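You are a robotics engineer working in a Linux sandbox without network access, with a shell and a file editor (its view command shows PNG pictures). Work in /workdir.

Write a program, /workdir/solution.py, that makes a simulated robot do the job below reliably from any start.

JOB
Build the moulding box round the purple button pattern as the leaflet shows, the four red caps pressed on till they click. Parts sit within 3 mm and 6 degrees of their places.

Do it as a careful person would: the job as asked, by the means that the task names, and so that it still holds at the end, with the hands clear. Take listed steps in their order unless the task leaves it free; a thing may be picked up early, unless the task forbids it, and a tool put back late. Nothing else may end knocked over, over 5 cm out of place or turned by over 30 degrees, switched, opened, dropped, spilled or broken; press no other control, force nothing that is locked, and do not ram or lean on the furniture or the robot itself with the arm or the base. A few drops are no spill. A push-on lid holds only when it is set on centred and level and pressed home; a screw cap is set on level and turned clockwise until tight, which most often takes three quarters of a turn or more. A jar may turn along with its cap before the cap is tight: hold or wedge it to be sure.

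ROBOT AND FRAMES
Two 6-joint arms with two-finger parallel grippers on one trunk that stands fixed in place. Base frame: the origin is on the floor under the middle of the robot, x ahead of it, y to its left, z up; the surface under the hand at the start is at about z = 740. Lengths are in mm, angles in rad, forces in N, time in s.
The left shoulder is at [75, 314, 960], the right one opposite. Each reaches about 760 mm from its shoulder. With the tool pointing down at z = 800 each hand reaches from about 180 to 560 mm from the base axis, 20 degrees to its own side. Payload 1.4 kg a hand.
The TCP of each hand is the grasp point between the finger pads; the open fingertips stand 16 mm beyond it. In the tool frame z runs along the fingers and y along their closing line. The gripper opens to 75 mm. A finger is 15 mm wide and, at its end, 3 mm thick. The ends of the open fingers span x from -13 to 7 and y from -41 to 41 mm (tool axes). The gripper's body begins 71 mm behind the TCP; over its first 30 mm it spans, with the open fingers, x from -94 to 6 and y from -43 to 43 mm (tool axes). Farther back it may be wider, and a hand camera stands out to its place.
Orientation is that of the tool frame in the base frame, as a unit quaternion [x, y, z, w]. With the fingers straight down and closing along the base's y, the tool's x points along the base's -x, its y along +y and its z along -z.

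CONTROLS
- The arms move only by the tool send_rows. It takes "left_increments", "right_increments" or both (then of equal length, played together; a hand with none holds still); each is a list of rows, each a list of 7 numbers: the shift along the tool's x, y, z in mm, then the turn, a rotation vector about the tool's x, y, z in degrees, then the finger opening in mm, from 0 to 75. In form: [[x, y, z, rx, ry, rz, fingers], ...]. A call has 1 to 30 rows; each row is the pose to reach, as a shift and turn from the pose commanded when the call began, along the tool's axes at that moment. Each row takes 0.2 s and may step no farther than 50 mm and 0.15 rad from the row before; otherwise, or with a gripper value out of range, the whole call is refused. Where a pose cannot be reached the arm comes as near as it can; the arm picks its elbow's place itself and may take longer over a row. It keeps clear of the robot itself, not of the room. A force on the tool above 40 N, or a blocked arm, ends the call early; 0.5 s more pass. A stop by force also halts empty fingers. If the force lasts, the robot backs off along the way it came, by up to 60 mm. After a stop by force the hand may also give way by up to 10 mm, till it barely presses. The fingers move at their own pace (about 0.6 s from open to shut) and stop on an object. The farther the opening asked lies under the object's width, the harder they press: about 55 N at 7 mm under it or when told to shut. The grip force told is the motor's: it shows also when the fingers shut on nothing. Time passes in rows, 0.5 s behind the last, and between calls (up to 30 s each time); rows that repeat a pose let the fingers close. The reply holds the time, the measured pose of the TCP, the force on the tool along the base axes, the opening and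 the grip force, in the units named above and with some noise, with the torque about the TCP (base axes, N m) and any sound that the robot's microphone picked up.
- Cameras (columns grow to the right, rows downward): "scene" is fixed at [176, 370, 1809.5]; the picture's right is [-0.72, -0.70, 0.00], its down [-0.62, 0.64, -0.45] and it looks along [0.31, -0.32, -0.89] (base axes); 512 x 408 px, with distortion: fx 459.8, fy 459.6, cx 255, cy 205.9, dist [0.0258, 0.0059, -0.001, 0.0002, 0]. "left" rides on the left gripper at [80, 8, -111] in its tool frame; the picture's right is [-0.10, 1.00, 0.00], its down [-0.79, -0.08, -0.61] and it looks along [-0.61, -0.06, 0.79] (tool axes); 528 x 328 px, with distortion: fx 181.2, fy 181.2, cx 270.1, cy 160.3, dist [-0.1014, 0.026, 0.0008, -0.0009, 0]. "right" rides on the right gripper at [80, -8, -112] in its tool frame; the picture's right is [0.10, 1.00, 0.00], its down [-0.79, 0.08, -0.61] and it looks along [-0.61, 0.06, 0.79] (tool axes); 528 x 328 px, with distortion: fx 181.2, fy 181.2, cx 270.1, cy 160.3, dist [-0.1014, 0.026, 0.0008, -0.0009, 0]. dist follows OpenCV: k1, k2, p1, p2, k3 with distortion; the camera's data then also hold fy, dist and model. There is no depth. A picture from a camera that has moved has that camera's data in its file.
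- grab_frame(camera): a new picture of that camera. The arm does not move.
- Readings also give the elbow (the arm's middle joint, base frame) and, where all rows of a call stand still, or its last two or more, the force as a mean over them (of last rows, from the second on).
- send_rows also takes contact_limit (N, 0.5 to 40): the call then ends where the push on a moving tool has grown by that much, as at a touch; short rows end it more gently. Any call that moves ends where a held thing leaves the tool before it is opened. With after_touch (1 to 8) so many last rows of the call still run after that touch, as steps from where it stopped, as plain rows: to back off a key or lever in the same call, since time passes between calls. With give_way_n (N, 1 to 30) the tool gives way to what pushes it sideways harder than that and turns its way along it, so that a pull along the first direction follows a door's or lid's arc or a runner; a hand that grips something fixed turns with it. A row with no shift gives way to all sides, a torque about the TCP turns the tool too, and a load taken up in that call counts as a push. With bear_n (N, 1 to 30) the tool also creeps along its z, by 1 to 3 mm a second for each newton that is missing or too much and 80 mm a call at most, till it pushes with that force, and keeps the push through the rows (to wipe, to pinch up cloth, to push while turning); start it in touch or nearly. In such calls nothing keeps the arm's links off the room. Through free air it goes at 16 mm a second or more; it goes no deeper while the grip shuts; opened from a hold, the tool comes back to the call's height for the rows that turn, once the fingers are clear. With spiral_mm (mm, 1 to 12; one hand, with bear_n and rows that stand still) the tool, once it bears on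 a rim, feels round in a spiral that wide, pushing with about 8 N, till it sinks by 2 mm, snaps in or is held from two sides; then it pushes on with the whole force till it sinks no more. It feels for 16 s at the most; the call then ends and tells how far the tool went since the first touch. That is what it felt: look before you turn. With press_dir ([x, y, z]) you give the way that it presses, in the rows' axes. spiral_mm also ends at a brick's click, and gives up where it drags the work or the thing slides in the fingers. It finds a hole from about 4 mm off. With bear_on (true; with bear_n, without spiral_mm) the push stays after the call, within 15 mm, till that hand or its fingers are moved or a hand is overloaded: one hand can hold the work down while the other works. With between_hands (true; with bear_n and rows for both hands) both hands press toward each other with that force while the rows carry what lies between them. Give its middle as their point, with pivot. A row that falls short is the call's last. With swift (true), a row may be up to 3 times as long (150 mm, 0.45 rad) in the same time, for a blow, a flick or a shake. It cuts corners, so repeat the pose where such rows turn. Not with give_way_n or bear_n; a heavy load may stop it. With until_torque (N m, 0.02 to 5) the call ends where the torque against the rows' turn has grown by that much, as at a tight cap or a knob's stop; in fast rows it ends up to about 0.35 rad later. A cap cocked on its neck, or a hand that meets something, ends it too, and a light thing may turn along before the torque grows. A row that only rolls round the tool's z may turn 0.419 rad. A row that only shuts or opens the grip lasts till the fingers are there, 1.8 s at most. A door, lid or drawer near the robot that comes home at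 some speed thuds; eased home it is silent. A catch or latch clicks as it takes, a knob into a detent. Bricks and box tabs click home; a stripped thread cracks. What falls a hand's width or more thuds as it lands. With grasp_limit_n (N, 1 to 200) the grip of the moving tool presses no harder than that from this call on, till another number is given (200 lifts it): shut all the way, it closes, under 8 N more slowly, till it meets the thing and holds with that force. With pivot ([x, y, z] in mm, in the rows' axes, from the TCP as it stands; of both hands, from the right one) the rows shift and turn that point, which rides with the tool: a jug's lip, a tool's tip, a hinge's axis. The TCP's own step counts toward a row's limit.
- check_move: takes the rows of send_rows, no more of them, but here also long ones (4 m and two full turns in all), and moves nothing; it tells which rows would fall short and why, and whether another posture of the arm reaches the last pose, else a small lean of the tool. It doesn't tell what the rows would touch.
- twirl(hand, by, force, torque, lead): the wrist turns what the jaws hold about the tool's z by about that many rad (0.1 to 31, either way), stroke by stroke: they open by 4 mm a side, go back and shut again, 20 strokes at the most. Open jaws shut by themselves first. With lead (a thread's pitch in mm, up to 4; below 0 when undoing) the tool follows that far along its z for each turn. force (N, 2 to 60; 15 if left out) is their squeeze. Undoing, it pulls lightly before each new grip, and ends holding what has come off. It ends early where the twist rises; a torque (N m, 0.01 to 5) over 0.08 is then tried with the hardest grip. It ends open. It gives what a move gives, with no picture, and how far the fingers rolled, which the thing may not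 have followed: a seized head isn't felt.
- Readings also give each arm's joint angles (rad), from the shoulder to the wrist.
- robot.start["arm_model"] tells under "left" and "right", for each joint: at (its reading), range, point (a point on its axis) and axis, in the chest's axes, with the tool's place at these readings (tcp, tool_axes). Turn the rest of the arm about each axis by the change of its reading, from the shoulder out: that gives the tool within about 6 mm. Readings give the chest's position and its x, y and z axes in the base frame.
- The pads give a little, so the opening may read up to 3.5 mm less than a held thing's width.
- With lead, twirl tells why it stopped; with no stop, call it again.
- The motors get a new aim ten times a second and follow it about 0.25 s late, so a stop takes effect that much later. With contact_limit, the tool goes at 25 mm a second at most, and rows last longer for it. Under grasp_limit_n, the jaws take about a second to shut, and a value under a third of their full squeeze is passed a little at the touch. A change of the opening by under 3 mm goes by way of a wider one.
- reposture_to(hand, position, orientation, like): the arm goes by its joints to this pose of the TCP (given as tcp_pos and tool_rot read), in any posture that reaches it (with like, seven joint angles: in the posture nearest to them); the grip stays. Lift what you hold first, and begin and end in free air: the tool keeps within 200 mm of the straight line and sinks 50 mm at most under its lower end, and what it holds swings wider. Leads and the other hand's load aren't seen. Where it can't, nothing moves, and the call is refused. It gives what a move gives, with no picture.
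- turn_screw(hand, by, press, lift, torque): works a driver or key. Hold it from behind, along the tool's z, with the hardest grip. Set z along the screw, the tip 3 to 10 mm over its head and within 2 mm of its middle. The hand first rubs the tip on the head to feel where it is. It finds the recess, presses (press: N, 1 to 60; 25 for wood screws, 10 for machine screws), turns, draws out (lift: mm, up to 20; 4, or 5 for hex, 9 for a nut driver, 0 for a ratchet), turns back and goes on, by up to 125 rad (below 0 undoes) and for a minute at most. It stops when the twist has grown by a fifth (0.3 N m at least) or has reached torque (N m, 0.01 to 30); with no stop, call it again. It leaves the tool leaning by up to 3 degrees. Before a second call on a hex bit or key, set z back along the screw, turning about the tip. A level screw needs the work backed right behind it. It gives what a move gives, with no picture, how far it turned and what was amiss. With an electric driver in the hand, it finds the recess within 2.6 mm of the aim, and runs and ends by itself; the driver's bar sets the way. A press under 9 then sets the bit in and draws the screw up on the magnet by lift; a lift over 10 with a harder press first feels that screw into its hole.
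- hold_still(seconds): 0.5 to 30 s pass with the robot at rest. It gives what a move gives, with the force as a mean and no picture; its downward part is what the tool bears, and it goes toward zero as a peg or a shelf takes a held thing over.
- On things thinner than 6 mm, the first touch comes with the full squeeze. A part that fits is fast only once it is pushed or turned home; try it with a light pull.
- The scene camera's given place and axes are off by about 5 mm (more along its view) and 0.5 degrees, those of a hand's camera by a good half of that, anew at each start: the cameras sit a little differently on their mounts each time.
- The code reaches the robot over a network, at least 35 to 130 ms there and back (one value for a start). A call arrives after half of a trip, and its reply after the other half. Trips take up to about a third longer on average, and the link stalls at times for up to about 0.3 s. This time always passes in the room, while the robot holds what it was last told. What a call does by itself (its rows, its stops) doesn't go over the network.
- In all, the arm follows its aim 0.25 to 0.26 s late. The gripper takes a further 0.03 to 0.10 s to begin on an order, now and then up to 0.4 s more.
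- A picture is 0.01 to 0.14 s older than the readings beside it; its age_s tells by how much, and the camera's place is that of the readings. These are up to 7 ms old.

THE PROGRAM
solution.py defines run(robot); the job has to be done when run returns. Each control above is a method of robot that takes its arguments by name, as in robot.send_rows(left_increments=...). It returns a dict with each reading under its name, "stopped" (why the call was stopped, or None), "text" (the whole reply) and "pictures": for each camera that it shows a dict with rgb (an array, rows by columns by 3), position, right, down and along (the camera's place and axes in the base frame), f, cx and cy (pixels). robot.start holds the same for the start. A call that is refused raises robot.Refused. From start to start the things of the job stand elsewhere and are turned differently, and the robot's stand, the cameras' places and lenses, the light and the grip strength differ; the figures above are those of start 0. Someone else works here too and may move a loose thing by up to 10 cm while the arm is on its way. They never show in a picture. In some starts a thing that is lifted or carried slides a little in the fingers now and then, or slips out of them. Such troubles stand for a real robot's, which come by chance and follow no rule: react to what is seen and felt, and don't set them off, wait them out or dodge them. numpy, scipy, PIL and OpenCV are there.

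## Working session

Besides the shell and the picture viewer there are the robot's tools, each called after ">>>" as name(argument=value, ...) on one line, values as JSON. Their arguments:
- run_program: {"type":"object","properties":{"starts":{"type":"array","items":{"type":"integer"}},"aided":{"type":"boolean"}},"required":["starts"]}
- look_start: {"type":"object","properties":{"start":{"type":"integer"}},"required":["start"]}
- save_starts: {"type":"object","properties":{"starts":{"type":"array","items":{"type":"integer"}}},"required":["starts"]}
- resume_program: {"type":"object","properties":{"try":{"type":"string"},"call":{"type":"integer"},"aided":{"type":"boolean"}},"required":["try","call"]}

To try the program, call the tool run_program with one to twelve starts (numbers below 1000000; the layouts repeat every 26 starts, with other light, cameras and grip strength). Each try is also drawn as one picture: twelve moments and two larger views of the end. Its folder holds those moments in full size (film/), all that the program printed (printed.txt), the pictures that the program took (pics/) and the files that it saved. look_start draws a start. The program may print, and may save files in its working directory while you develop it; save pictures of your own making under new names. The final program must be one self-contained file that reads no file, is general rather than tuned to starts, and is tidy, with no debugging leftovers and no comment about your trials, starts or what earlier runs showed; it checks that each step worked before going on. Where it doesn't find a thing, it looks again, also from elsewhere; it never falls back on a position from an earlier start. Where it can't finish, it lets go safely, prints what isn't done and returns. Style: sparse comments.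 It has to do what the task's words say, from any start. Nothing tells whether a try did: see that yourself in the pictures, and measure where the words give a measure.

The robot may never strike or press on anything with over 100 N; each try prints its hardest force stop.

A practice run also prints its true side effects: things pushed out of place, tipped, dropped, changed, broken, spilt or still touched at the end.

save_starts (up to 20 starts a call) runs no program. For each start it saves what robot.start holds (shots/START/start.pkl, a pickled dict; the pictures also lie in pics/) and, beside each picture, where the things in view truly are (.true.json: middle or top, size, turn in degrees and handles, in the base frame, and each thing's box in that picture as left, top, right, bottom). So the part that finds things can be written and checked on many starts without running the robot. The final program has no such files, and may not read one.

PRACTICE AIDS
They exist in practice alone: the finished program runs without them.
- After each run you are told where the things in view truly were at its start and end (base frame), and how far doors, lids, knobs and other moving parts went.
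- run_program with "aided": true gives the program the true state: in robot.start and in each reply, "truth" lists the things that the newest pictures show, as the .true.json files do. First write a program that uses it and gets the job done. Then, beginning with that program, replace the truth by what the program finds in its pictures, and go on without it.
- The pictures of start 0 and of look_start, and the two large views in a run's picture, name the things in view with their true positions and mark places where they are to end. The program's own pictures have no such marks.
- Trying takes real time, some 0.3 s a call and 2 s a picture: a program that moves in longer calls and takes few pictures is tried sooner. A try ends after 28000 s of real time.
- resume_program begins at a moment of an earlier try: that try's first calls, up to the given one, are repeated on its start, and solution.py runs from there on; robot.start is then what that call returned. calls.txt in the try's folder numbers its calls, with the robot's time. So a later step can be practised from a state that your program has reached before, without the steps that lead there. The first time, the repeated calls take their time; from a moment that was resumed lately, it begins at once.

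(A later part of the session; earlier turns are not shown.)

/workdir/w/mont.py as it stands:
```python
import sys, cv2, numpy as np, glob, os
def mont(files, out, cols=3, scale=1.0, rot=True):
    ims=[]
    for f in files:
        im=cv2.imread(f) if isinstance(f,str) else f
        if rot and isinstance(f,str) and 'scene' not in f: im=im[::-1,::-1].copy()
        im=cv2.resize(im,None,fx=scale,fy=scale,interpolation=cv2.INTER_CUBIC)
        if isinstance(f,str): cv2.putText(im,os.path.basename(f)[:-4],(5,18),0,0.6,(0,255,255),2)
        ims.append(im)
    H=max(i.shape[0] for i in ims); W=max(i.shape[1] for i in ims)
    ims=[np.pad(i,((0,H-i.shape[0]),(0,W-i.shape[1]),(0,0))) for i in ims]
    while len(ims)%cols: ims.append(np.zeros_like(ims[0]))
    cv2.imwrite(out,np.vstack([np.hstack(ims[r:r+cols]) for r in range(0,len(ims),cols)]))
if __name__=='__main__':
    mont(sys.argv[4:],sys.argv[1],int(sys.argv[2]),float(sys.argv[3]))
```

```bash
cd /workdir; cat src/9_job.py src/x_log.py
```

```text
# ---------------------------------------------------------------- the job

STEPS = ([("pattern", frame((0, 0, POCKET), turn(Z, -90)))]
         + [("cone", frame((x, y, PLATE))) for x, y in PEGS]
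         + [("notched wall", frame((x, 0, PLATE), turn(Z, 90))) for x in (52, -52)]
         + [("short wall", frame((0, y, PLATE))) for y in (-68, 68)]
         + [("cap", frame((x, y, POST))) for x, y in POSTS]
         + [("bridge", frame((0, 0, PLATE + NOTCH - 4.6))), ("pin", frame((0, 0, POCKET + 16)))])
# Where to feel for a seat, in mm along and across the camera's line of sight.
PECKS = [(0, 0), (0, 0.8), (0, -0.8), (1.5, 0), (-1.5, 0), (0, 1.7), (0, -1.7), (3, 0), (-3, 0)]


def tolerances(shift, degrees):
    return np.r_[np.ones(3) * shift, np.ones(3) * np.radians(degrees)]


def squeezed(kind, in_hand, grasp):
    """The part's pose in the tool's frame once the jaws have centred and aligned it."""
    axis = unit(in_hand[1, :3] * [1, 1, 0]) if kind.round else grasp[:3, 1]
    centre = apply(in_hand @ grasp, PINCH)
    return pivoted(centre, np.r_[0, -centre[1], 0, rotvec(swing(in_hand[:3, :3] @ axis, Y))]) @ in_hand


def misfit(kind, pose, seat):
    """How far a part is from its seat: sideways and upward in mm, and in degrees."""
    offset = apply(pose, kind.middle) - apply(seat, kind.middle)
    turned = min(norm(gap(pose, seat @ spin)[3:]) for spin in kind.spins)
    return np.array([norm(offset[:2]), offset[2], angle(pose[:3, 2], Z) if kind.round else math.degrees(turned)])


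def apart(a, b, points):
    """How far the points lie from each other at most under two poses."""
    return np.linalg.norm(apply(a, points) - apply(b, points), axis=1).max()


class Job(Cell):
    def roomy(self, arm, tool, width, ground, extras):
        """The widest of these openings at which the fingers have room."""
        openings = [min(width + extra, 75) for extra in extras]
        return next((w for w in openings if room_cost(arm, tool[None], w, ground)[0] < 1), openings[-1])

    def gauge(self, arm, picture):
        """Measure how the held part sits between the jaws, and whether it has slid in them."""
        kind, tool, R = arm.held.kind, picture.tool, twice(picture.tool[:3, :3])
        body, firm = Body(kind.shape, tool @ arm.anchor, True), 0.4 if kind.round else 0.8
        view = (picture, [body], self.bench.bodies() + picture.robot[:1])

        def fit(shift, degrees, *searches):
            spread = spread_of((shift, 0.25, shift), (firm, degrees, firm))
            return Fit([view], apply(tool, PINCH), R @ spread @ R.T, (3, 2, 2), searches)

        best = fit(0.7, 0.6)
        note('gauge', best.quality, best.support, best.count, deg(best.nudge))  #dbg
        if best.support < 0.85:
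            slid = max(fit(4, 6, NARROW), fit(10, 15, WIDE, NARROW), key=lambda f: f.support)
            note('  wide', slid.quality, slid.support, slid.count, deg(slid.nudge))  #dbg
            if slid.support > max(best.support + 0.13, 0.65) and slid.quality > 0.55:
                note('SLID', deg(slid.nudge))  #dbg
                best, arm.anchor = slid, inverse(tool) @ slid.motion @ body.pose
        if best.quality > 0.55:
            arm.in_hand = inverse(tool) @ best.motion @ body.pose
        keep(picture, arm, self.bench)  #dbg

    def fetch(self, route):
        """Take the route's part. The arm that holds it, or None if things have turned out to lie otherwise."""
        part, kind, bench = route.part, route.kind, self.bench
        cost, arm, planned, index = route.first_grasp()
        grasp, width, expected = kind.grasps[0][index], kind.grasps[1][index], part.pose
        twisted = not kind.round and abs((inverse(expected) @ planned)[:3, 1] @ np.cross(grasp[:3, 1], Z)) > 0.25
        opening = 75 if twisted else self.roomy(arm, planned, width, route.ground, (18, 14, 10, 7))
        tips = apply(planned, hand_points(round(opening))[0])[:, 2].min()
        rise = max(apply(expected, kind.points)[:, 2].max() - tips + 14, 20)
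        note('FETCH', kind.name, arm.side, cost, part.middle, 'lean', angle(planned[:3, 2], -Z), 'opening', opening, 'rise', rise)  #dbg
        if not self.move(arm, shifted(planned, rise * Z), opening):
            arm.barred.append((planned, 8))
            return None
        pictures = [self.look(arm)]
        bench.review(pictures[0])
        if part.pose is None or not bench.locate(part, pictures):
            arm.barred.append((planned, 3))
            part.pose = None
            bench.discover(pictures)
            return None

        def aim():
            return part.pose @ inverse(expected) @ planned if apart(part.pose, expected, kind.points) < 6 else None

        tool, tolerance, off = aim(), tolerances(1.5, 2.5), np.inf
        if tool is None:
            return None
        arm.settle(shifted(tool, rise * Z), PINCH, tolerances((2.5, 2.5, 6), 4), tries=2)
        for _ in range(3 * arm.lower(tool, pace=8)):
            arm.settle(tool, PINCH, tolerance, tries=6)
            tool = aim() if bench.locate(part, pictures + [self.look(arm)], 1.5) else None
            off = np.inf if tool is None else np.abs(arm.errors(tool, PINCH, tolerance)[0]).max()
            if off < 1.3 or tool is None:
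                break
        if off < 2.5:
            arm.rest(0)
            arm.send([arm.command])
        note('shut', off, arm.opening, width)  #dbg
        if not width - 4.5 < arm.opening < width + 1.5:
            arm.barred.append((planned, 4))
            arm.rest(opening)
            arm.follow(arm.column(arm.tool(), rise))
            return None
        arm.held, arm.held_width = part, width
        arm.in_hand = squeezed(kind, inverse(arm.tool()) @ part.pose, grasp)
        bench.parts.remove(part)
        picture = self.look(arm, touching=True)
        arm.in_hand = arm.anchor = squeezed(kind, inverse(picture.tool) @ part.pose, grasp)
        self.gauge(arm, picture)
        arm.follow(arm.column(arm.tool(), 30))
        self.gauge(arm, self.look(arm))
        return arm

    def align(self, arm, goal, above, tolerance):
        """Hover with the held part where the shoulder will bring it to a pose."""
        for _ in range(5):
            self.gauge(arm, self.look(arm, True))
            tool, foot = goal @ inverse(arm.in_hand), arm.in_hand[:3, 3]
            error = arm.errors(tool, foot, tolerance, above)[0]
            note('ALIGN', deg(error * tolerance))  #dbg
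            if np.abs(error).max() < 1.3:
                break
            arm.settle(tool, foot, tolerance, above)

    def feel(self, arm, mouth):
        """How far the held part is off a pose, sideways and below it, while it may be touching."""
        arm.rest()
        picture = self.look(arm, True, True)
        self.gauge(arm, picture)
        off = gap(picture.tool @ arm.in_hand, mouth)
        note('FEEL', deg(off), 'read', gap(arm.tool() @ arm.in_hand, mouth)[:3])  #dbg
        return norm(off[:2]), -off[2]

    def press_on(self, arm, mouth):
        """Press a cap till it clicks. Without a click, a light pull tells whether it is fast."""
        for force in range(8, 25, 4):
            if not arm.snapped:
                arm.press(arm.in_hand[:3, 3], [force - 3, force])
        arm.rest()
        if not arm.snapped:
            arm.follow(arm.column(arm.tool(), 9), gently=True)
        return arm.snapped or self.feel(arm, mouth)[1] > 4

    def sink(self, arm, goal):
        """Let a part that has entered its seat down as far as the goal."""
        arm.lower(goal @ inverse(arm.in_hand), 3)
        for _ in range(3):
            if self.feel(arm, goal)[1] > -2:
                break
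            arm.wiggle(arm.in_hand[:3, 3], 8)

    def insert(self, arm, goal, depth):
        """Let the held part into an opening that begins so far above the goal. False if it didn't go in."""
        kind, mouth, planned = arm.held.kind, shifted(goal, depth * Z), arm.in_hand
        tolerance = tolerances((0.35, 0.35, 4.5), (2.5, 2.5, 20) if kind.round else (1.5, 1.5, 0.3))
        along = unit((goal @ inverse(planned) @ arm.mount - goal)[:3, 3] * [1, 1, 0])
        arm.snapped = False
        for a, b in PECKS:
            if apart(inverse(arm.in_hand), inverse(planned), BULK) > 14:
                return False
            aim = shifted(mouth, a * along + b * np.cross(Z, along))
            arm.lower(shifted(aim, 7 * Z) @ inverse(arm.in_hand))
            self.align(arm, aim, 7, tolerance)
            foot = arm.in_hand[:3, 3]
            arm.plunge(foot, apply(arm.tool(), foot)[2] - mouth[2, 3] + min(depth, 7) + 1)
            note('PECK', a, b, 'read', gap(arm.tool() @ arm.in_hand, mouth)[:3])  #dbg
            if mouth[2, 3] - apply(arm.tool(), foot)[2] < min(depth - 0.5, 5.5):
                arm.wiggle(foot, 6)
            aside, sunk = self.feel(arm, mouth)
            if arm.snapped or aside < 3.5 and sunk > min(depth - 1.5, 3.8):
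                if depth > 8:
                    self.sink(arm, goal)
                if kind.name != "cap" or self.press_on(arm, mouth):
                    return True
            arm.follow(arm.column(arm.tool(), 15 + max(sunk, 0)), gently=True)
        arm.barred.append((goal @ inverse(planned), 12))
        return False

    def set_down(self, arm, goal):
        self.align(arm, shifted(goal, 10 * Z), 4, tolerances((1, 1, 4), (1.5, 1.5, 5)))
        arm.lower(goal @ inverse(arm.in_hand), 2)

    def let_go(self, arm):
        part, tool = arm.held, arm.tool()
        opening = self.roomy(arm, tool, arm.held_width, self.bench.ground(), (14, 10, 7, 5))
        part.pose, arm.held = tool @ arm.in_hand, None
        self.bench.parts.append(part)
        arm.rest(opening)
        arm.follow(arm.column(arm.tool(), 40), gently=True)

    def deliver(self, arm, route):
        """Bring the held part to its seat, or to where it is to wait."""
        part, kind = route.part, route.kind
        for attempt in itertools.count():
            if attempt == 4:
                route = Route(self.arms, part, route.ground)
            plan = route.release(arm, inverse(arm.in_hand), arm.held_width)
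            tool, final = plan or (part.pose @ inverse(arm.in_hand), False)
            goal = tool @ arm.in_hand
            rim = route.seat[2, 3] + kind.entry if final else -np.inf if racked(kind, goal) is None else RAIL
            depth = max(rim - apply(goal, kind.points)[:, 2].min(), 0)
            note('DELIVER', final, goal[:3, 3], 'tilt', angle(goal[:3, 2], Z), 'lean', angle(tool[:3, 2], -Z), 'depth', depth)  #dbg
            planned = arm.in_hand
            if not self.move(arm, shifted(tool, (depth + 18) * Z)):
                arm.barred.append((tool, 8))
            self.gauge(arm, self.look(arm, final))
            if attempt < 6 and apart(inverse(arm.in_hand), inverse(planned), BULK) > 14:
                continue
            if depth == 0 or attempt > 6:
                self.set_down(arm, goal)
                break
            if self.insert(arm, goal, depth):
                break
        self.let_go(arm)
        if final:
            self.check(arm, part, route.seat, goal)
        else:
            part.pose = settled(kind, part.pose, self.bench.ground(part))
            self.bench.locate(part, [self.look(arm)])

    def check(self, arm, part, seat, goal):
        """Count the part as seated if the hand's camera shows it so."""
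        kind, bench = part.kind, self.bench
        nominal = min((seat @ spin for spin in kind.spins), key=lambda T: norm(gap(T, goal)[3:]))
        pictures = [self.look(arm, True)]
        for second in (False, True):
            part.pose = nominal
            fit = bench.measure(part, pictures, spread_of((1, 1, 3), 3), (NARROW,))
            bench.read_relief(part, pictures[-1])
            off = misfit(kind, part.pose, seat)
            note('CHECK', kind.name, fit.quality, fit.support, fit.count, off, deg(fit.nudge))  #dbg
            good = (np.abs(off) < (2.3, 2.0, 5 if kind.round else 3.5)).all()
            if good and fit.quality > 0.55 and fit.support > 0.5 or arm.snapped and kind.name == "cap":
                part.seat, part.pose = seat, part.pose if good else nominal
                return
            if not second:
                pictures += filter(None, [self.view(arm, apply(seat, kind.middle), 200, part)])
        pro, con = bench.shows(pictures[-1], part)
        note('UNSEATED', pro, con)  #dbg
        if fit.quality < 0.55 and pro < con:
            part.pose = None
            bench.discover(pictures)

    def loose(self, name):
        """The loose parts of a kind, looked for afresh if none is known."""
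        parts = [part for part in self.bench.parts if part.kind.name == name and part.seat is None]
        if any(part.pose is None for part in self.bench.parts):
            self.bench.discover([self.overview()])
        if all(part.pose is None for part in parts):
            self.search(parts[0])
        if all(part.pose is None for part in parts):
            raise Trouble(f"no loose {name} was found")
        return [part for part in parts if part.pose is not None]

    def recover(self):
        """Find the part that has slipped out of the fingers."""
        for arm in self.arms:
            if arm.held:
                part, place, arm.held = Part(arm.held.kind), apply(arm.tool(), PINCH), None
                note('DROPPED', part.kind.name, place)  #dbg
                self.bench.parts.append(part)
                arm.follow(arm.column(arm.tool(), 40))
                self.search(part, place)

    def filled(self, seat):
        return any(part.seat is seat for part in self.bench.parts)

    def fill(self, name, seat):
        for arm in self.arms:
            arm.barred.clear()
        for _ in range(14):
            parts = self.loose(name)
            route = next_route(self.arms, self.bench, parts, seat)
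            for part in parts if route is None else ():
                note('NO ROUTE', part.middle)  #dbg
                place, part.pose = part.middle, None
                self.search(part, place)
            try:
                arm = route and self.fetch(route)
                if arm:
                    self.deliver(arm, route)
            except Dropped:
                self.recover()
            if self.filled(seat):
                return
        raise Trouble(f"the {name} would not go into its place")

    def inspect(self):
        """Look at the finished box from both sides; what shows out of its place no longer counts as seated."""
        pictures = list(filter(None, [self.view(arm, (0, 0, 45), 230, width=75) for arm in self.arms]))
        for part in self.bench.standing() if pictures else ():
            fit = self.bench.measure(part, pictures, spread_of((1, 1, 1.5), 2))
            off = misfit(part.kind, part.pose, part.seat)
            pro, con = sum(self.bench.shows(picture, part) for picture in pictures)
            note('INSPECT', part.kind.name, fit.quality, fit.count, off, pro, con)  #dbg
            if fit.quality > 0.6 and fit.count > 30 and (np.abs(off) > (3, 3, 6)).any() or con > 0.6 and con > 3 * pro:
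                part.seat = None

    def build(self):
        self.orient()
        self.survey()
        for name, seat in STEPS:
            note('=====', name); checkpoint(self)  #dbg
            self.fill(name, seat)
        self.inspect()

    def leave(self):
        """Put down what is still held, and take both hands out of the way."""
        for arm in self.arms:
            if arm.held:
                try:
                    self.deliver(arm, Route(self.arms, arm.held, self.bench.ground()))
                except Dropped:
                    arm.held = None
        for arm in self.arms if self.scene_pose is not None else ():
            self.park(arm)


@logged  #dbg
def run(robot):
    job = Job(robot)
    for stage in (job.build, job.leave):
        try:
            stage()
        except Exception as error:
            note(traceback.format_exc())  #dbg
            print("Stopped:", error)
    missing = [name for name, seat in STEPS if not job.filled(seat)]
    print("Not done: " + ", ".join(missing) if missing else "The moulding box is built.")


import pickle, time, traceback
np.set_printoptions(precision=2, suppress=True, linewidth=220)
class Tap:
    """Development only: records every call."""
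    def __init__(self, robot):
        self.inner, self.start, self.Refused, self.log, self.calls = robot, robot.start, robot.Refused, [('start', {}, robot.start)], 0
        self.file = open('trace.txt', 'w'); self.t = 0; self.truth = robot.start.get('truth'); self.kept = {}
    def __getattr__(self, name):
        if name.startswith('__'): raise AttributeError(name)
        def call(**kw):
            r = getattr(self.inner, name)(**kw); self.log.append((name, kw, r)); self.calls += 1
            self.t = r.get('time_s', self.t)
            if name == 'grab_frame': self.truth = r.get('truth')
            extra = [l for l in r['text'].split('\n') if not l.startswith(('left_', 'right_', 'left joints', 'right joints', 'time_s', 'chest', 'truth', 'stops so far')) and name != 'grab_frame']
            if extra: note('TEXT', ' | '.join(extra)[:400])
            return r
        return call
    def __reduce__(self): return (str, ('tap',))
TAP = None
def note(*a):
    if TAP: print(f'[{TAP.calls} {TAP.t:.0f}s]', *[f'{x:.2f}' if isinstance(x, float) else x for x in a], file=TAP.file, flush=True)
def keep(picture, arm, bench):
    if TAP: TAP.kept[TAP.calls] = dict(pose=picture.pose, side=arm and arm.side, tool=arm and picture.pose @ inverse(arm.mount), opening=arm and arm.opening, q=arm and arm.q, balance=arm and arm.balance,
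        held=arm and arm.held and (arm.held.kind.name, arm.in_hand), parts=[(p.kind.name, p.pose, p.seat is not None) for p in bench.parts])
def logged(f):
    def run(robot):
        global TAP
        TAP = Tap(robot)
        try: f(TAP)
        except BaseException:
            note(traceback.format_exc()); print(traceback.format_exc()[-600:])
        finally:
            pickle.dump((TAP.log, TAP.kept), open('log.pkl', 'wb')); print('cpu', round(time.process_time()), 'calls', TAP.calls)
    return run
def deg(v): return np.asarray(v) * [1, 1, 1, 57.3, 57.3, 57.3]
def _kind(name): return KINDS[name]
class _P(pickle.Pickler):
    def persistent_id(self, o): return 'robot' if isinstance(o, Tap) else ('kind', o.name) if isinstance(o, Kind) else ('cls', o.__name__) if isinstance(o, type) and globals().get(o.__name__) is o else None
class _U(pickle.Unpickler):
    def persistent_load(self, i): return TAP if i == 'robot' else KINDS[i[1]] if i[0] == 'kind' else globals()[i[1]]
def checkpoint(job):
    fixture, job.bench.fixture = job.bench.fixture, None; k = sum(p.seat is not None for p in job.bench.parts)
    with open(f'state_{k}_{TAP.calls}.pkl', 'wb') as f: _P(f).dump(job)
    job.bench.fixture = fixture
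def restore(path):
    job = _U(open(path, 'rb')).load(); job.bench.fixture = Ground([Body(BOARD), Body(BASE)])
    if TAP: TAP.calls = int(path.split('_')[-1][:-4]); open(f'first_{TAP.calls}', 'w')
    return job
```

```bash
cd /workdir; cat w/s.sh w/v.py w/dev.py w/build.sh w/final.sh; ls runs/019_start45 | head -30; for s in 26 27 30 32 33 44 45 48 49; do echo $s; grep -c '' runs/019_start$s/trace.txt; grep '=====' runs/019_start$s/trace.txt | tr '\n' ' ' | sed 's/=====//g'; echo; done
```

```text
grep -E "=====|FETCH|DELIVER|PECK|FEEL|CHECK|TEXT|DROPPED|gone|found|shut|Error|Trouble|SLID|unfitted|UNSEATED|NO ROUTE|INSPECT" runs/$1/trace.txt | cut -c1-150
"""v.py run scale half cols mode(o/p/b) calls..."""
exec(open('/workdir/w/dev.py').read())
r=Run(sys.argv[1]); s,half,cols=map(int,sys.argv[2:5]); mode=sys.argv[5]
ims=[r.view(int(n),s,half,None,o,'h' in mode) for n in sys.argv[6:] for o in ([False] if 'p' in mode else [True] if 'o' in mode else [False,True])]
mont(ims,'/workdir/w/a.png',cols)
import pickle, sys, time, glob, json, os
sys.path.insert(0,'/workdir/w')
for f in sorted(glob.glob('/workdir/src/[1-9x]*_*.py'), key=lambda f: f.replace('x_log', '8x')):
    if '/ex' not in f: exec(compile(open(f).read(),f,'exec'))
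np.set_printoptions(precision=2,suppress=True,linewidth=200)
def shots(run):
    L=pickle.load(open(f'/workdir/runs/{run}/log.pkl','rb')); out=[]
    K={h:Kinematics(L[0]['arm_model'][h],L[0]['chest position']) for h in SIDES}
    mount={h:inverse(K[h].pose(K[h].joints_of(L[0],h)))@Picture(L[0]['pictures'][h]).read for h in SIDES}
    for r in L:
        if 'time_s' in r: last=r
        for c,d in r['pictures'].items():
            p=Picture(d); p.cam=c; p.reply=last; p.tag=r['tag']; p.truth=r.get('truth'); p.data=d
            if c!='scene': p.width=last[c+'_width']; p.mount=mount[c]; p.kin=K[c]; p.q=K[c].joints_of(last,c); p.qc=r.get('qc',{}).get(c)
            out.append(p)
    return out
def overlay(p,bodies,s=3,at=None,half=60,gamma=0.8,flip=True):
    E=Edges(p,bodies,2); off,ok=E.find(p,2)
    im=cv2.resize((255*(np.clip(p.raw,0,255)/255)**gamma).astype(np.uint8)[:,:,::-1],None,fx=s,fy=s,interpolation=cv2.INTER_CUBIC)
    for i,(u,t) in enumerate(zip(E.uv,E.tangent)):
        c=(0,255,0) if ok[i] and abs(off[i])<0.7 else (0,0,255)
        a,b=((u+0.5+k*0.5*t)*s-0.5 for k in (-1,1))
        cv2.line(im,tuple(int(v*16) for v in a),tuple(int(v*16) for v in b),c,1,cv2.LINE_AA,4)
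    if at is not None: im=cv2.getRectSubPix(im,(2*half*s,2*half*s),tuple(float(round(v)) for v in p.pixels(np.array(at,float))*s))
    return im[::-1,::-1].copy() if flip and p.size[0]>520 else im
from mont import mont
LAY=pickle.load(open('/workdir/w/layouts.pkl','rb'))
def origin_of(th): return np.array(min([t['centre'] for t in th if 'notched' in t['name']]))-[30,245,24]
def kind_of(name):
    n=name.split()
    return KINDS.get(n[-1]) or (KINDS[n[0]+' wall'] if n[-1]=='wall' else None)
def true_parts(i):
    th=LAY[i%26]; b=origin_of(th); out=[]
    for t in th:
        k=kind_of(t['name'])
        if k is None: continue
        c=np.array(t['centre'])-b; R=turn(Z,t['yaw']+(90 if k.name=='bridge' else 0)); h=k.shape.corners[:,2].max()/2
        if t['tilt']>50: R=turn(Z,40*i)@turn(X,90)
        elif t['tilt']>10: R=turn(X if abs(c[1])>360 else -Y,t['tilt'])
        p=Part(k,frame(c,R)@frame((0,0,-h))); p.tilt=t['tilt']; out.append(p)
    return b,out
class Run:
    def __init__(self,name):
        self.log,self.kept=pickle.load(open(f'/workdir/runs/{name}/log.pkl','rb')); self.name=name
        self.first=0
        for f in glob.glob(f'/workdir/runs/{name}/first_*'): self.first=int(f.split('_')[-1])
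    def pic(self,n):
        k=self.kept.get(n); r=self.log[n-self.first][2]; d=list(r['pictures'].values())[0]
        if k is None: return Picture(d)
        p=Picture(d,k['balance'] if k['balance'] is not None else (1,1,1)); p.pose=k['pose']; p.k=k; p.truth=r.get('truth')
        if k['side']:
            p.tool=k.get('true_tool',k['tool']); p.robot=[Body(hand_shape(round(2*k['opening'])),p.tool)]
            p.held=k['held'] and Body(KINDS[k['held'][0]].shape,p.tool@k['held'][1],True)
        else: p.held=None
        p.parts=[Body(KINDS[n].shape,T,True) for n,T,s in k['parts'] if T is not None]
        p.names=[n for n,T,s in k['parts'] if T is not None]
        return p
    def view(self,n,s=3,half=70,at=None,over=True,hand=False):
        p=self.pic(n)
        if n not in self.kept: return cv2.resize(np.uint8(p.raw)[:,:,::-1],None,fx=s,fy=s)
        B=[Body(BOARD,marked=True),Body(BASE,marked=True)]+p.parts+[Body(b.shape,b.pose,hand) for b in p.robot]+([p.held] if p.held else [])
        if at is None and half: at=apply(p.tool,[0,0,22])
        if over: im=overlay(p,B,s,at,half)
        else:
            im=cv2.resize((255*(np.clip(p.raw,0,255)/255)**0.8).astype(np.uint8)[:,:,::-1],None,fx=s,fy=s,interpolation=cv2.INTER_CUBIC)
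            if at is not None: im=cv2.getRectSubPix(im,(2*half*s,2*half*s),tuple(float(round(v)) for v in p.pixels(np.array(at,float))*s))
            im=im[::-1,::-1].copy() if p.size[0]>520 else im
        cv2.putText(im,str(n),(4,16),0,0.6,(0,255,255),2); return im
cat src/[1-8]_*.py src/x_log.py src/9_job.py $1 > solution.py; python3 -m py_compile solution.py && wc -l solution.py
cat src/[1-9]_*.py | grep -v '#dbg$' > solution.py; python3 -m py_compile solution.py && wc -l solution.py
calls.txt
film
film.png
log.pkl
pics
printed.txt
solution.py
state_0_25.pkl
state_1_80.pkl
state_2_106.pkl
trace.txt
26
1698
[25 58s]  pattern [136 259s]  cone [174 335s]  cone [714 1119s]  notched wall [761 1177s]  notched wall [816 1264s]  short wall [849 1328s]  short wall [950 1454s]  cap [995 1520s]  cap [1045 1597s]  cap [1072 1637s]  cap [1109 1697s]  bridge [1141 1746s]  pin 
27
120
[26 59s]  pattern 
30
2258
[25 61s]  pattern [65 152s]  cone [98 215s]  cone 
32
1395
[25 60s]  pattern [80 147s]  cone [115 210s]  cone [152 281s]  notched wall [197 348s]  notched wall [241 412s]  short wall [495 744s]  short wall [555 832s]  cap [591 891s]  cap [630 956s]  cap [756 1131s]  cap [792 1186s]  bridge [827 1248s]  pin 
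33
1073
[25 58s]  pattern [91 168s]  cone [607 852s]  cone 
44
1571
[25 63s]  pattern [388 594s]  cone [418 653s]  cone [495 809s]  notched wall [574 937s]  notched wall [617 1001s]  short wall [653 1066s]  short wall [689 1127s]  cap [719 1190s]  cap [752 1242s]  cap [781 1286s]  cap [838 1361s]  bridge [947 1556s]  pin 
45
4604
[25 61s]  pattern [80 168s]  cone [106 225s]  cone 
48
5334
[25 58s]  pattern [60 119s]  cone [3211 4143s]  cone 
49
4744
[25 59s]  pattern [70 155s]  cone [135 250s]  cone [2362 3630s]  notched wall [2681 4064s]  notched wall 
```

```bash
cd /workdir; sed -n 1,120p runs/019_start27/trace.txt | cut -c1-190 | grep -v "^\[[0-9]* [0-9]*s\] look" | head -90; python3 w/v.py 019_start27 2 0 2 o 29 31 33 38
```

```text
[26 59s] found cone [-127.65 -131.77   10.01] 0.00
[26 59s] found cone [-154.48 -345.55   10.01] 0.00
[26 59s] found cap [-191.63 -216.42    7.01] 0.00
[26 59s] found cap [ -60.4  -157.68    7.01] 0.00
[26 59s] found cap [-103.07 -359.26    7.01] 0.00
[26 59s] found cap [  -0.03 -265.79    7.01] 0.00
[26 59s] found pin [-142.13   34.94   52.01] 0.00
[26 59s] found pattern [-174.    139.78    8.01] 0.00
[26 59s] found bridge [  48.93 -378.47    8.41] 4.09
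[26 59s] ===== pattern
[26 59s] FETCH pattern left 13.80 [-174.    139.78    8.01] lean 48.00 opening 72 rise 22.45
[29 81s] locate pattern 0.48 [-10.26  -0.35  -0.     0.     0.     1.07] [-184.26  139.43    8.01] 0.00
[29 81s] locate pattern 0.48 [-10.26  -0.34  -0.    -0.    -0.     1.07] [-184.26  139.43    8.01] 0.00
[29 81s] locate pattern 0.49 [-10.25  -0.34  -0.    -0.    -0.     1.09] [-184.25  139.44    8.01] 0.00
[29 81s] found pattern [-182.37  143.86    7.87] 1.38
[29 81s] FETCH pattern left 15.53 [-182.37  143.86    7.87] lean 54.97 opening 61 rise 33.73
[31 92s] locate pattern 0.46 [ -5.29  -3.76   0.14   0.92   1.04 -15.46] [-187.5   140.      8.01] 0.00
[31 92s] locate pattern 0.46 [ -5.28  -3.75   0.14   0.92   1.04 -15.44] [-187.49  140.01    8.01] 0.00
[31 92s] locate pattern 0.46 [ -5.28  -3.76   0.14   0.92   1.04 -15.46] [-187.49  140.      8.01] 0.00
[31 92s] found pattern [-180.32  137.47    7.97] 1.37
[31 92s] FETCH pattern left 29.28 [-180.32  137.47    7.97] lean 42.91 opening 72 rise 26.58
[33 101s] locate pattern 0.43 [-5.84  1.97  0.04 -0.92  1.02  9.33] [-186.01  139.56    8.01] 0.00
[33 101s] locate pattern 0.43 [-5.9   1.97  0.04 -0.92  1.02  9.34] [-186.07  139.56    8.01] 0.00
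[33 101s] locate pattern 0.43 [-5.93  1.99  0.04 -0.92  1.02  9.33] [-186.1   139.58    8.01] 0.00
[33 101s] found pattern [-181.01  140.51    8.01] 0.00
[33 101s] FETCH pattern right 30.48 [-181.01  140.51    8.01] lean 48.78 opening 72 rise 29.10
[38 126s] locate pattern 0.67 [-5.94  0.01  0.26  0.71 -3.67 -2.5 ] [-187.46  140.43    8.25] 3.74
[38 126s] locate pattern 0.66 [-6.01  0.01  0.29  0.65 -3.68 -2.49] [-187.53  140.44    8.28] 3.74
[38 126s] locate pattern 0.45 [-6.51 -0.04  0.   -0.    0.   -2.43] [-187.51  140.47    8.01] 0.00
[38 126s] relief 0.16
[38 126s] FETCH pattern right 29.83 [-187.46  140.43    8.25] lean 52.43 opening 72 rise 35.96
[40 133s] locate pattern 0.63 [11.   -0.72 -0.25 -0.6   3.65  1.87] [-175.94  139.79    8.02] 0.09
[40 133s] locate pattern 0.63 [11.   -0.72 -0.25 -0.6   3.65  1.88] [-175.94  139.79    8.02] 0.09
[40 133s] locate pattern 0.63 [11.02 -0.72 -0.25 -0.6   3.65  1.87] [-175.92  139.79    8.02] 0.09
[40 133s] relief 0.06
[40 133s] FETCH pattern left 31.65 [-175.92  139.79    8.02] lean 30.01 opening 72 rise 24.42
[45 158s] locate pattern 0.78 [ 0.3  -0.58 -0.05 -0.03  0.09  0.35] [-175.61  139.21    7.97] 0.10
[45 158s] locate pattern 0.78 [ 0.26 -0.57 -0.05 -0.02  0.1   0.33] [-175.65  139.22    7.97] 0.11
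[45 158s] locate pattern 0.78 [ 0.28 -0.58 -0.05 -0.04  0.09  0.35] [-175.63  139.22    7.97] 0.09
[45 158s] relief -0.81
[45 158s] FETCH pattern left 17.00 [-175.61  139.21    7.97] lean 47.92 opening 72 rise 22.58
[47 169s] locate pattern 0.49 [-8.05  0.27  0.04 -0.06 -0.08  1.73] [-183.67  139.49    8.01] 0.00
[47 169s] locate pattern 0.49 [-8.04  0.26  0.04 -0.06 -0.08  1.71] [-183.66  139.48    8.01] 0.00
[47 169s] locate pattern 0.49 [-8.04  0.25  0.04 -0.06 -0.08  1.68] [-183.66  139.48    8.01] 0.00
[47 169s] found pattern [-181.19  144.98    8.01] 0.00
[47 169s] FETCH pattern left 16.75 [-181.19  144.98    8.01] lean 36.07 opening 72 rise 24.14
[49 179s] locate pattern 0.77 [  5.51  -5.78   0.02  -0.03   0.04 -11.22] [-175.67  139.21    8.03] 0.05
[49 179s] locate pattern 0.77 [  5.49  -5.78   0.02  -0.02   0.04 -11.23] [-175.7   139.21    8.03] 0.04
[49 179s] locate pattern 0.77 [  5.56  -5.78   0.02  -0.04   0.06 -11.2 ] [-175.62  139.21    8.03] 0.07
[49 179s] relief 0.89
[49 179s] FETCH pattern left 20.05 [-175.62  139.21    8.03] lean 47.94 opening 72 rise 22.54
[51 191s] locate pattern 0.49 [-8.13  0.18 -0.02  0.04 -0.06  1.81] [-183.76  139.39    8.01] 0.00
[51 191s] locate pattern 0.59 [-7.46  0.18  0.01  0.65 -3.48  1.88] [-183.56  139.29    8.02] 3.48
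[51 191s] locate pattern 0.47 [-8.79  0.5  -0.02  0.04 -0.06  1.19] [-184.42  139.7     8.01] 0.00
[51 191s] found pattern [-182.97  140.83    8.01] 0.00
[51 191s] FETCH pattern left 22.07 [-182.97  140.83    8.01] lean 37.18 opening 61 rise 28.14
[53 201s] locate pattern 0.50 [ 0.59 -1.21  0.    0.    0.   -5.  ] [-182.38  139.62    8.01] 0.00
[53 201s] locate pattern 0.50 [ 0.58 -1.22 -0.   -0.   -0.   -5.  ] [-182.39  139.61    8.01] 0.00
[53 201s] locate pattern 0.50 [-0.93 -1.05  0.01  0.01 -0.04 -4.7 ] [-183.91  139.77    8.02] 0.05
[53 201s] found pattern [-180.17  139.8     8.01] 0.00
[53 201s] FETCH pattern left 22.69 [-180.17  139.8     8.01] lean 30.09 opening 72 rise 24.00
[55 210s] locate pattern 0.60 [-1.5  -0.2  -0.07  0.04 -0.18 -1.07] [-181.69  139.59    7.94] 0.18
[55 210s] locate pattern 0.60 [-1.48 -0.2  -0.07  0.04 -0.18 -1.07] [-181.68  139.59    7.94] 0.18
[55 210s] locate pattern 0.60 [-1.48 -0.2  -0.07  0.04 -0.17 -1.08] [-181.68  139.6     7.94] 0.18
[55 210s] relief 0.25
[55 210s] settle [-2.28  1.12  0.06 -0.39  0.07 -0.87]
[56 214s] settle [ 0.12  0.23  0.18 -0.28 -0.1   0.05]
[57 214s] locate pattern 0.57 [ 0.78 -0.08  0.16  0.06 -1.06  0.18] [-181.04  139.51    8.1 ] 1.23
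[57 214s] locate pattern 0.57 [ 0.83 -0.08  0.17  0.05 -1.07  0.18] [-181.    139.51    8.11] 1.24
[57 214s] locate pattern 0.57 [ 0.83 -0.08  0.17  0.05 -1.07  0.18] [-181.    139.51    8.11] 1.24
[57 214s] shut inf 72.10 54
[60 218s] FETCH pattern left 20.27 [-181.68  139.6     7.94] lean 54.79 opening 61 rise 33.17
[62 227s] locate pattern 0.44 [-3.9   0.02  0.07 -0.04  0.17  2.39] [-185.55  139.62    8.01] 0.00
[62 227s] locate pattern 0.62 [-3.46  0.04  0.39  0.11 -2.83  2.36] [-185.53  139.62    8.32] 3.01
[62 227s] locate pattern 0.44 [-3.88  0.01  0.07 -0.04  0.17  2.39] [-185.54  139.61    8.01] 0.00
[62 227s] relief 0.09
[62 227s] FETCH pattern left 26.03 [-185.53  139.62    8.32] lean 51.00 opening 72 rise 27.95
[64 236s] locate pattern 0.65 [ 8.74 -0.18 -0.31 -0.11  3.04 -2.39] [-176.37  139.46    8.02] 0.05
[64 236s] locate pattern 0.65 [ 8.82 -0.18 -0.3  -0.12  3.06 -2.38] [-176.28  139.47    8.03] 0.06
[64 236s] locate pattern 0.64 [ 8.75 -0.18 -0.31 -0.11  3.04 -2.39] [-176.36  139.46    8.02] 0.05
[64 236s] relief 0.23
[64 236s] FETCH pattern left 23.13 [-176.37  139.46    8.02] lean 47.97 opening 72 rise 22.52
[66 246s] locate pattern 0.49 [-7.73 -0.02 -0.01 -0.04 -0.03  1.94] [-184.1   139.45    8.01] 0.00
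[66 246s] locate pattern 0.49 [-7.71 -0.02 -0.01 -0.04 -0.03  1.95] [-184.09  139.45    8.01] 0.00
[66 246s] locate pattern 0.49 [-7.75  0.03 -0.01 -0.04 -0.03  1.88] [-184.13  139.49    8.01] 0.00
[66 246s] found pattern [-181.81  138.52    8.01] 0.00
[66 246s] Traceback (most recent call last):
  File "solution.py", line 2148, in run
    stage()
    ~~~~~^^
```

View /workdir/w/a.png

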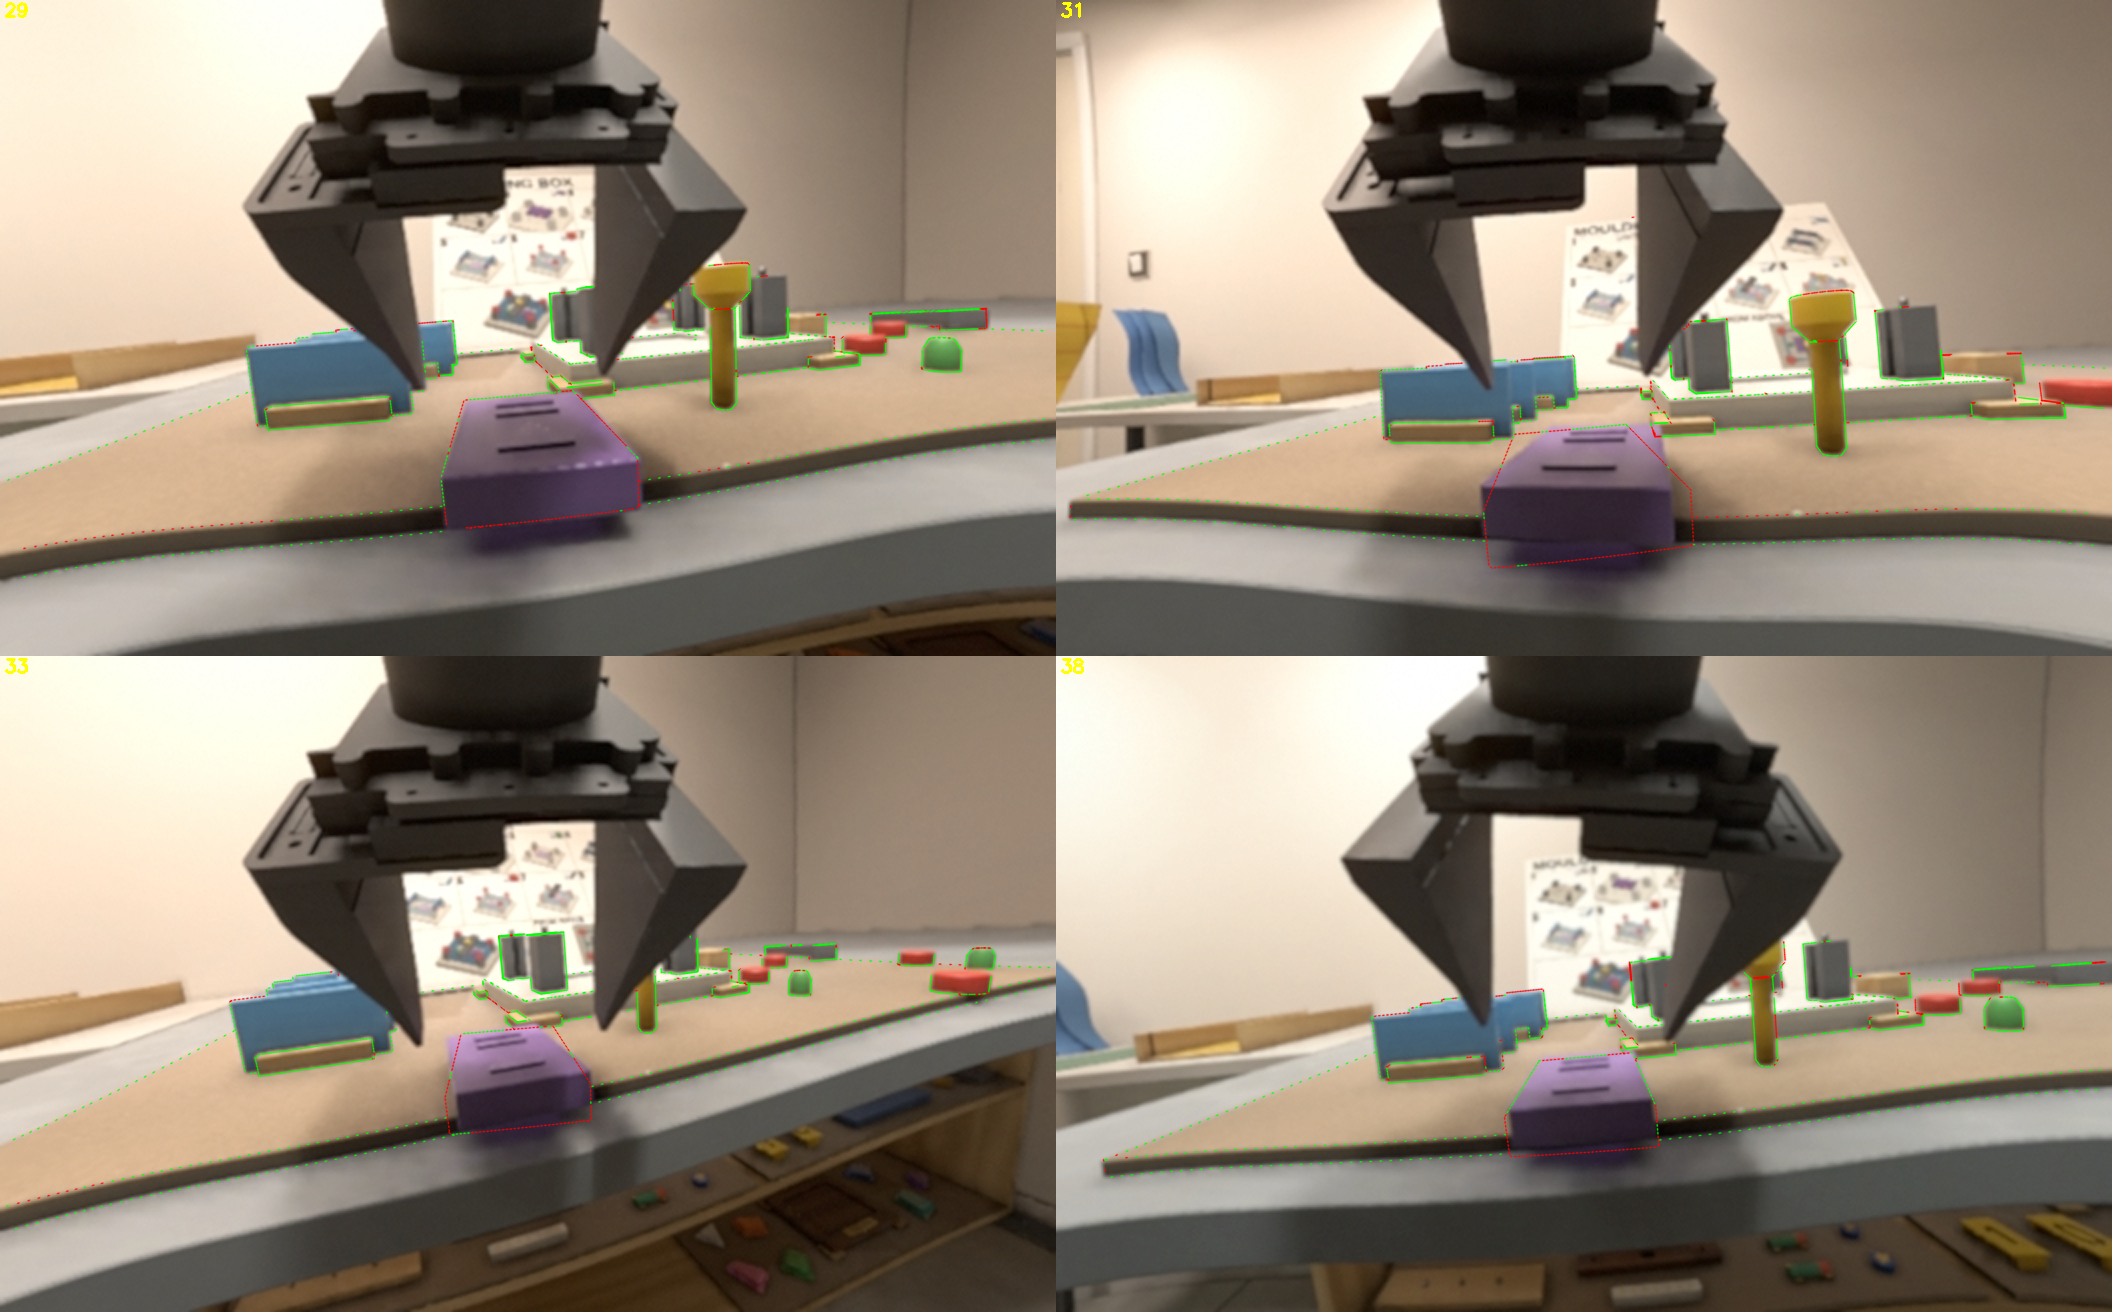

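```bash
cd /workdir; sh w/s.sh 019_start30 | awk -F'[][ ]' '$2>=98' | grep -v "PECK" | cut -c1-135 | head -120
```

```text
[98 215s] CHECK cone 1.00 1.00 50 [0.3  0.36 1.14] [-0.09 -0.29  0.36  0.35  1.08  0.07]
[98 215s] ===== cone
[98 215s] NO ROUTE [127.03 293.53   7.86]
[103 242s] found cone [127.27 285.36  10.01] 0.00
[103 242s] FETCH cone left 13.55 [127.27 285.36  10.01] lean 36.00 opening 23 rise 27.35
[109 266s] found cone [127.77 295.19   7.92] 90.00
[109 266s] NO ROUTE [127.77 295.19   7.92]
[112 280s] found cone [129.11 285.4    7.86] 90.06
[112 280s] NO ROUTE [129.11 285.4    7.86]
[114 293s] found cone [126.74 285.4   10.01] 0.00
[114 293s] FETCH notched wall left 2.78 [ 90. 245.  23.] lean 30.00 opening 64.50 rise 20
[123 316s] shut 0.53 45.50 46.50
[126 319s] DELIVER False [ 30. 245.   0.] tilt 0.00 lean 29.83 depth 11.80
[178 373s] FEEL [ 8.61  0.08  0.09 -0.12 -1.48  0.14] read [ 8.73 -0.33  1.18]
[229 430s] FEEL [ 6.88 -0.69  0.56 -0.58 -1.46 -0.43] read [ 6.65 -0.59  1.16]
[242 446s] FEEL [ 6.88 -0.03  0.43 -0.47 -1.31 -0.21] read [6.44 0.09 0.39]
[285 502s] FEEL [ 7.88  0.56  0.55 -0.82 -1.57 -0.19] read [7.69 0.38 1.13]
[296 515s] FEEL [ 7.24 -1.05  0.12 -0.34 -0.83  0.12] read [ 7.32 -0.65  0.35]
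[308 530s] FEEL [ 5.58 -1.64  0.34 -0.62 -0.72 -0.18] read [ 5.11 -1.45 -0.04]
[324 550s] FEEL [ 5.49  0.79 -0.14 -0.23 -0.61 -0.27] read [ 5.3   0.87 -0.66]
[368 606s] FEEL [ 6.24  1.5   0.22 -0.83 -1.47 -0.51] read [6.24 0.97 1.14]
[401 640s] FEEL [ 8.04 -1.28  0.06 -0.13 -0.56 -0.04] read [ 8.3  -1.62  0.75]
[402 642s] DELIVER False [-90. 290.   0.] tilt 0.00 lean 29.88 depth 11.80
[404 648s] SLID [-0.33  0.06  0.12  0.75 -6.05 -0.01]
[404 648s] DELIVER False [-90. 290.   0.] tilt 0.00 lean 23.94 depth 11.80
[415 663s] FEEL [ 6.78 -1.16 -0.19 -0.95  0.03  0.13] read [ 6.21 -1.81 -0.47]
[425 675s] FEEL [ 6.03 -0.26 -0.05 -0.96 -0.    0.07] read [ 6.05 -0.85 -0.51]
[435 687s] FEEL [ 5.9   0.67 -0.3  -1.2  -0.1  -0.1 ] read [ 5.38  0.23 -0.87]
[447 702s] FEEL [ 5.96  0.81 -0.18 -1.5  -0.73 -0.11] read [6.6  0.1  0.34]
[458 716s] FEEL [ 6.09 -0.99 -0.42 -1.94  0.28 -0.09] read [ 6.32 -1.09 -0.52]
[474 736s] FEEL [ 5.91 -1.91 -0.12 -1.63 -0.5   0.  ] read [ 6.27 -2.34 -0.07]
[493 757s] FEEL [ 6.03  1.2  -0.31 -1.48  0.09  0.07] read [ 6.34  1.41 -0.69]
[544 823s] FEEL [ 5.95  0.6  -0.41 -1.7  -0.82 -0.08] read [ 6.03  0.04 -0.5 ]
[581 862s] FEEL [ 6.09 -2.19 -0.29 -2.08 -0.19 -0.06] read [ 6.1  -2.36 -0.87]
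[582 864s] DELIVER False [ 30. 305.   0.] tilt 0.00 lean 21.00 depth 11.80
[634 930s] FEEL [-5.08 -1.95 -0.68 -1.33  0.82 -0.27] read [-4.6  -2.05 -0.31]
[685 985s] FEEL [-5.5  -2.6  -1.23 -2.63  1.92 -0.01] read [-5.76 -2.62 -1.96]
[736 1051s] FEEL [-5.16 -0.19 -1.24 -2.42  1.26 -0.01] read [-5.88 -0.4  -2.49]
[787 1102s] FEEL [-5.24 -0.62 -1.2  -2.06  1.14  0.07] read [-5.34 -0.88 -2.32]
[838 1169s] FEEL [-4.36 -1.47 -0.92 -1.92  1.96 -0.29] read [-4.85 -2.3  -2.41]
[889 1228s] FEEL [-4.84 -2.98 -0.87 -2.02  1.39  0.14] read [-5.02 -3.67 -1.28]
[940 1295s] FEEL [-4.8   0.47 -1.03 -2.1   1.95  0.1 ] read [-5.56 -0.07 -2.59]
[991 1348s] FEEL [-4.77 -1.03 -0.49 -1.17  1.79  0.06] read [-5.44 -2.77 -1.56]
[1042 1415s] FEEL [-4.28 -1.76 -0.81 -2.5   2.91 -0.02] read [-5.22 -2.35 -2.48]
[1043 1418s] DELIVER False [-30. 290.   0.] tilt 0.00 lean 25.17 depth 11.80
[1095 1488s] FEEL [-5.12 -0.49 -0.7  -3.07  3.02 -0.14] read [-5.37 -0.5  -1.9 ]
[1146 1554s] FEEL [-5.1  -2.31 -0.66 -2.87  3.16 -0.02] read [-6.21 -3.65 -1.99]
[1197 1622s] FEEL [-5.18 -0.48 -0.37 -3.51  2.92 -0.25] read [-5.91 -2.14 -1.43]
[1248 1678s] FEEL [-5.14  0.26 -0.48 -3.73  2.26 -0.13] read [-5.47 -1.29 -1.39]
[1299 1747s] SLID [ 0.57  0.01  0.16 -1.04  8.1  -0.92]
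[1299 1747s] FEEL [-4.95 -0.95 -0.84 -3.41  5.86 -0.64] read [-5.86 -2.15 -2.31]
[1300 1750s] DELIVER False [ 90. 245.   0.] tilt 0.00 lean 32.07 depth 11.80
[1304 1759s] SLID [-45.92  -0.85  -7.06  -2.23  -4.04  -1.68]
[1313 1774s]   unfitted 0.37 233
[1322 1789s] SLID [-6.8  -0.15  1.06  0.18 -4.18  0.26]
[1327 1799s] TEXT stopped in row 5 (left hand): the arm was blocked; the commanded pose is now the measured one
[1332 1805s]   unfitted 0.45 212
[1333 1808s] TEXT stopped in row 4 (left hand): the arm was blocked; the commanded pose is now the measured one
[1335 1812s] TEXT stopped in row 5 (left hand): the arm was blocked; the commanded pose is now the measured one
[1337 1815s] TEXT stopped in row 5 (left hand): the arm was blocked; the commanded pose is now the measured one
[1344 1824s]   unfitted 0.00 22
[1344 1824s] SLID [55.08  3.3  -2.5   0.44 18.56  0.03]
[1355 1840s] FEEL [  1.25  -3.45 -11.46   0.98   4.88  -1.31] read [  0.77  -3.72 -12.41]
[1356 1842s] DELIVER False [ 90. 245.   0.] tilt 0.00 lean 42.48 depth 11.80
[1369 1859s]   unfitted 0.42 40
[1379 1871s] FEEL [  1.3   -0.97 -11.48   0.78   0.18  -0.65] read [  1.01  -0.8  -11.58]
[1382 1874s] FEEL [ 1.44 -1.06  0.14  0.51  0.18 -0.83] read [ 1.66 -1.04  0.53]
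[1386 1878s] FETCH notched wall left 2.90 [ 91.67 243.72  34.81] lean 36.00 opening 64.50 rise 20
[1389 1893s] found notched wall [ 87.56 227.51  30.63] 10.75
[1389 1893s] FETCH notched wall left 1.92 [ 87.56 227.51  30.63] lean 32.49 opening 64.50 rise 27.16
[1391 1912s] FETCH cone left 14.04 [126.74 285.4   10.01] lean 36.00 opening 23 rise 25.35
[1397 1939s] found cone [124.79 283.73  10.01] 0.00
[1397 1939s] FETCH notched wall left 1.18 [ 86.24 238.35  30.09] lean 18.01 opening 24.00 rise 46.18
[1401 1959s] FETCH notched wall left 1.62 [ 89.68 241.11  30.12] lean 21.28 opening 24.00 rise 46.82
[1403 1973s] FETCH notched wall left 1.12 [ 90.26 245.68  29.95] lean 17.83 opening 24.00 rise 47.80
[1410 1993s] shut inf 23.90 6.00
[1413 1999s] FETCH notched wall left 1.81 [ 90.73 243.    29.91] lean 23.55 opening 24.00 rise 49.76
[1415 2011s]   unfitted 0.11 539
[1415 2011s] found notched wall [ 90.53 239.94  34.81] 0.00
[1415 2011s] FETCH notched wall left 2.94 [ 90.53 239.94  34.81] lean 36.00 opening 64.50 rise 20
[1418 2032s] found notched wall [112.71 266.77  16.97] 86.30
[1418 2032s] FETCH short wall left 0.00 [-30.  245.   23.7] lean 0.00 opening 24 rise 31.80
[1444 2092s] shut inf 24.30 6
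<run_path>.Trouble: the cone would not go into its place
```

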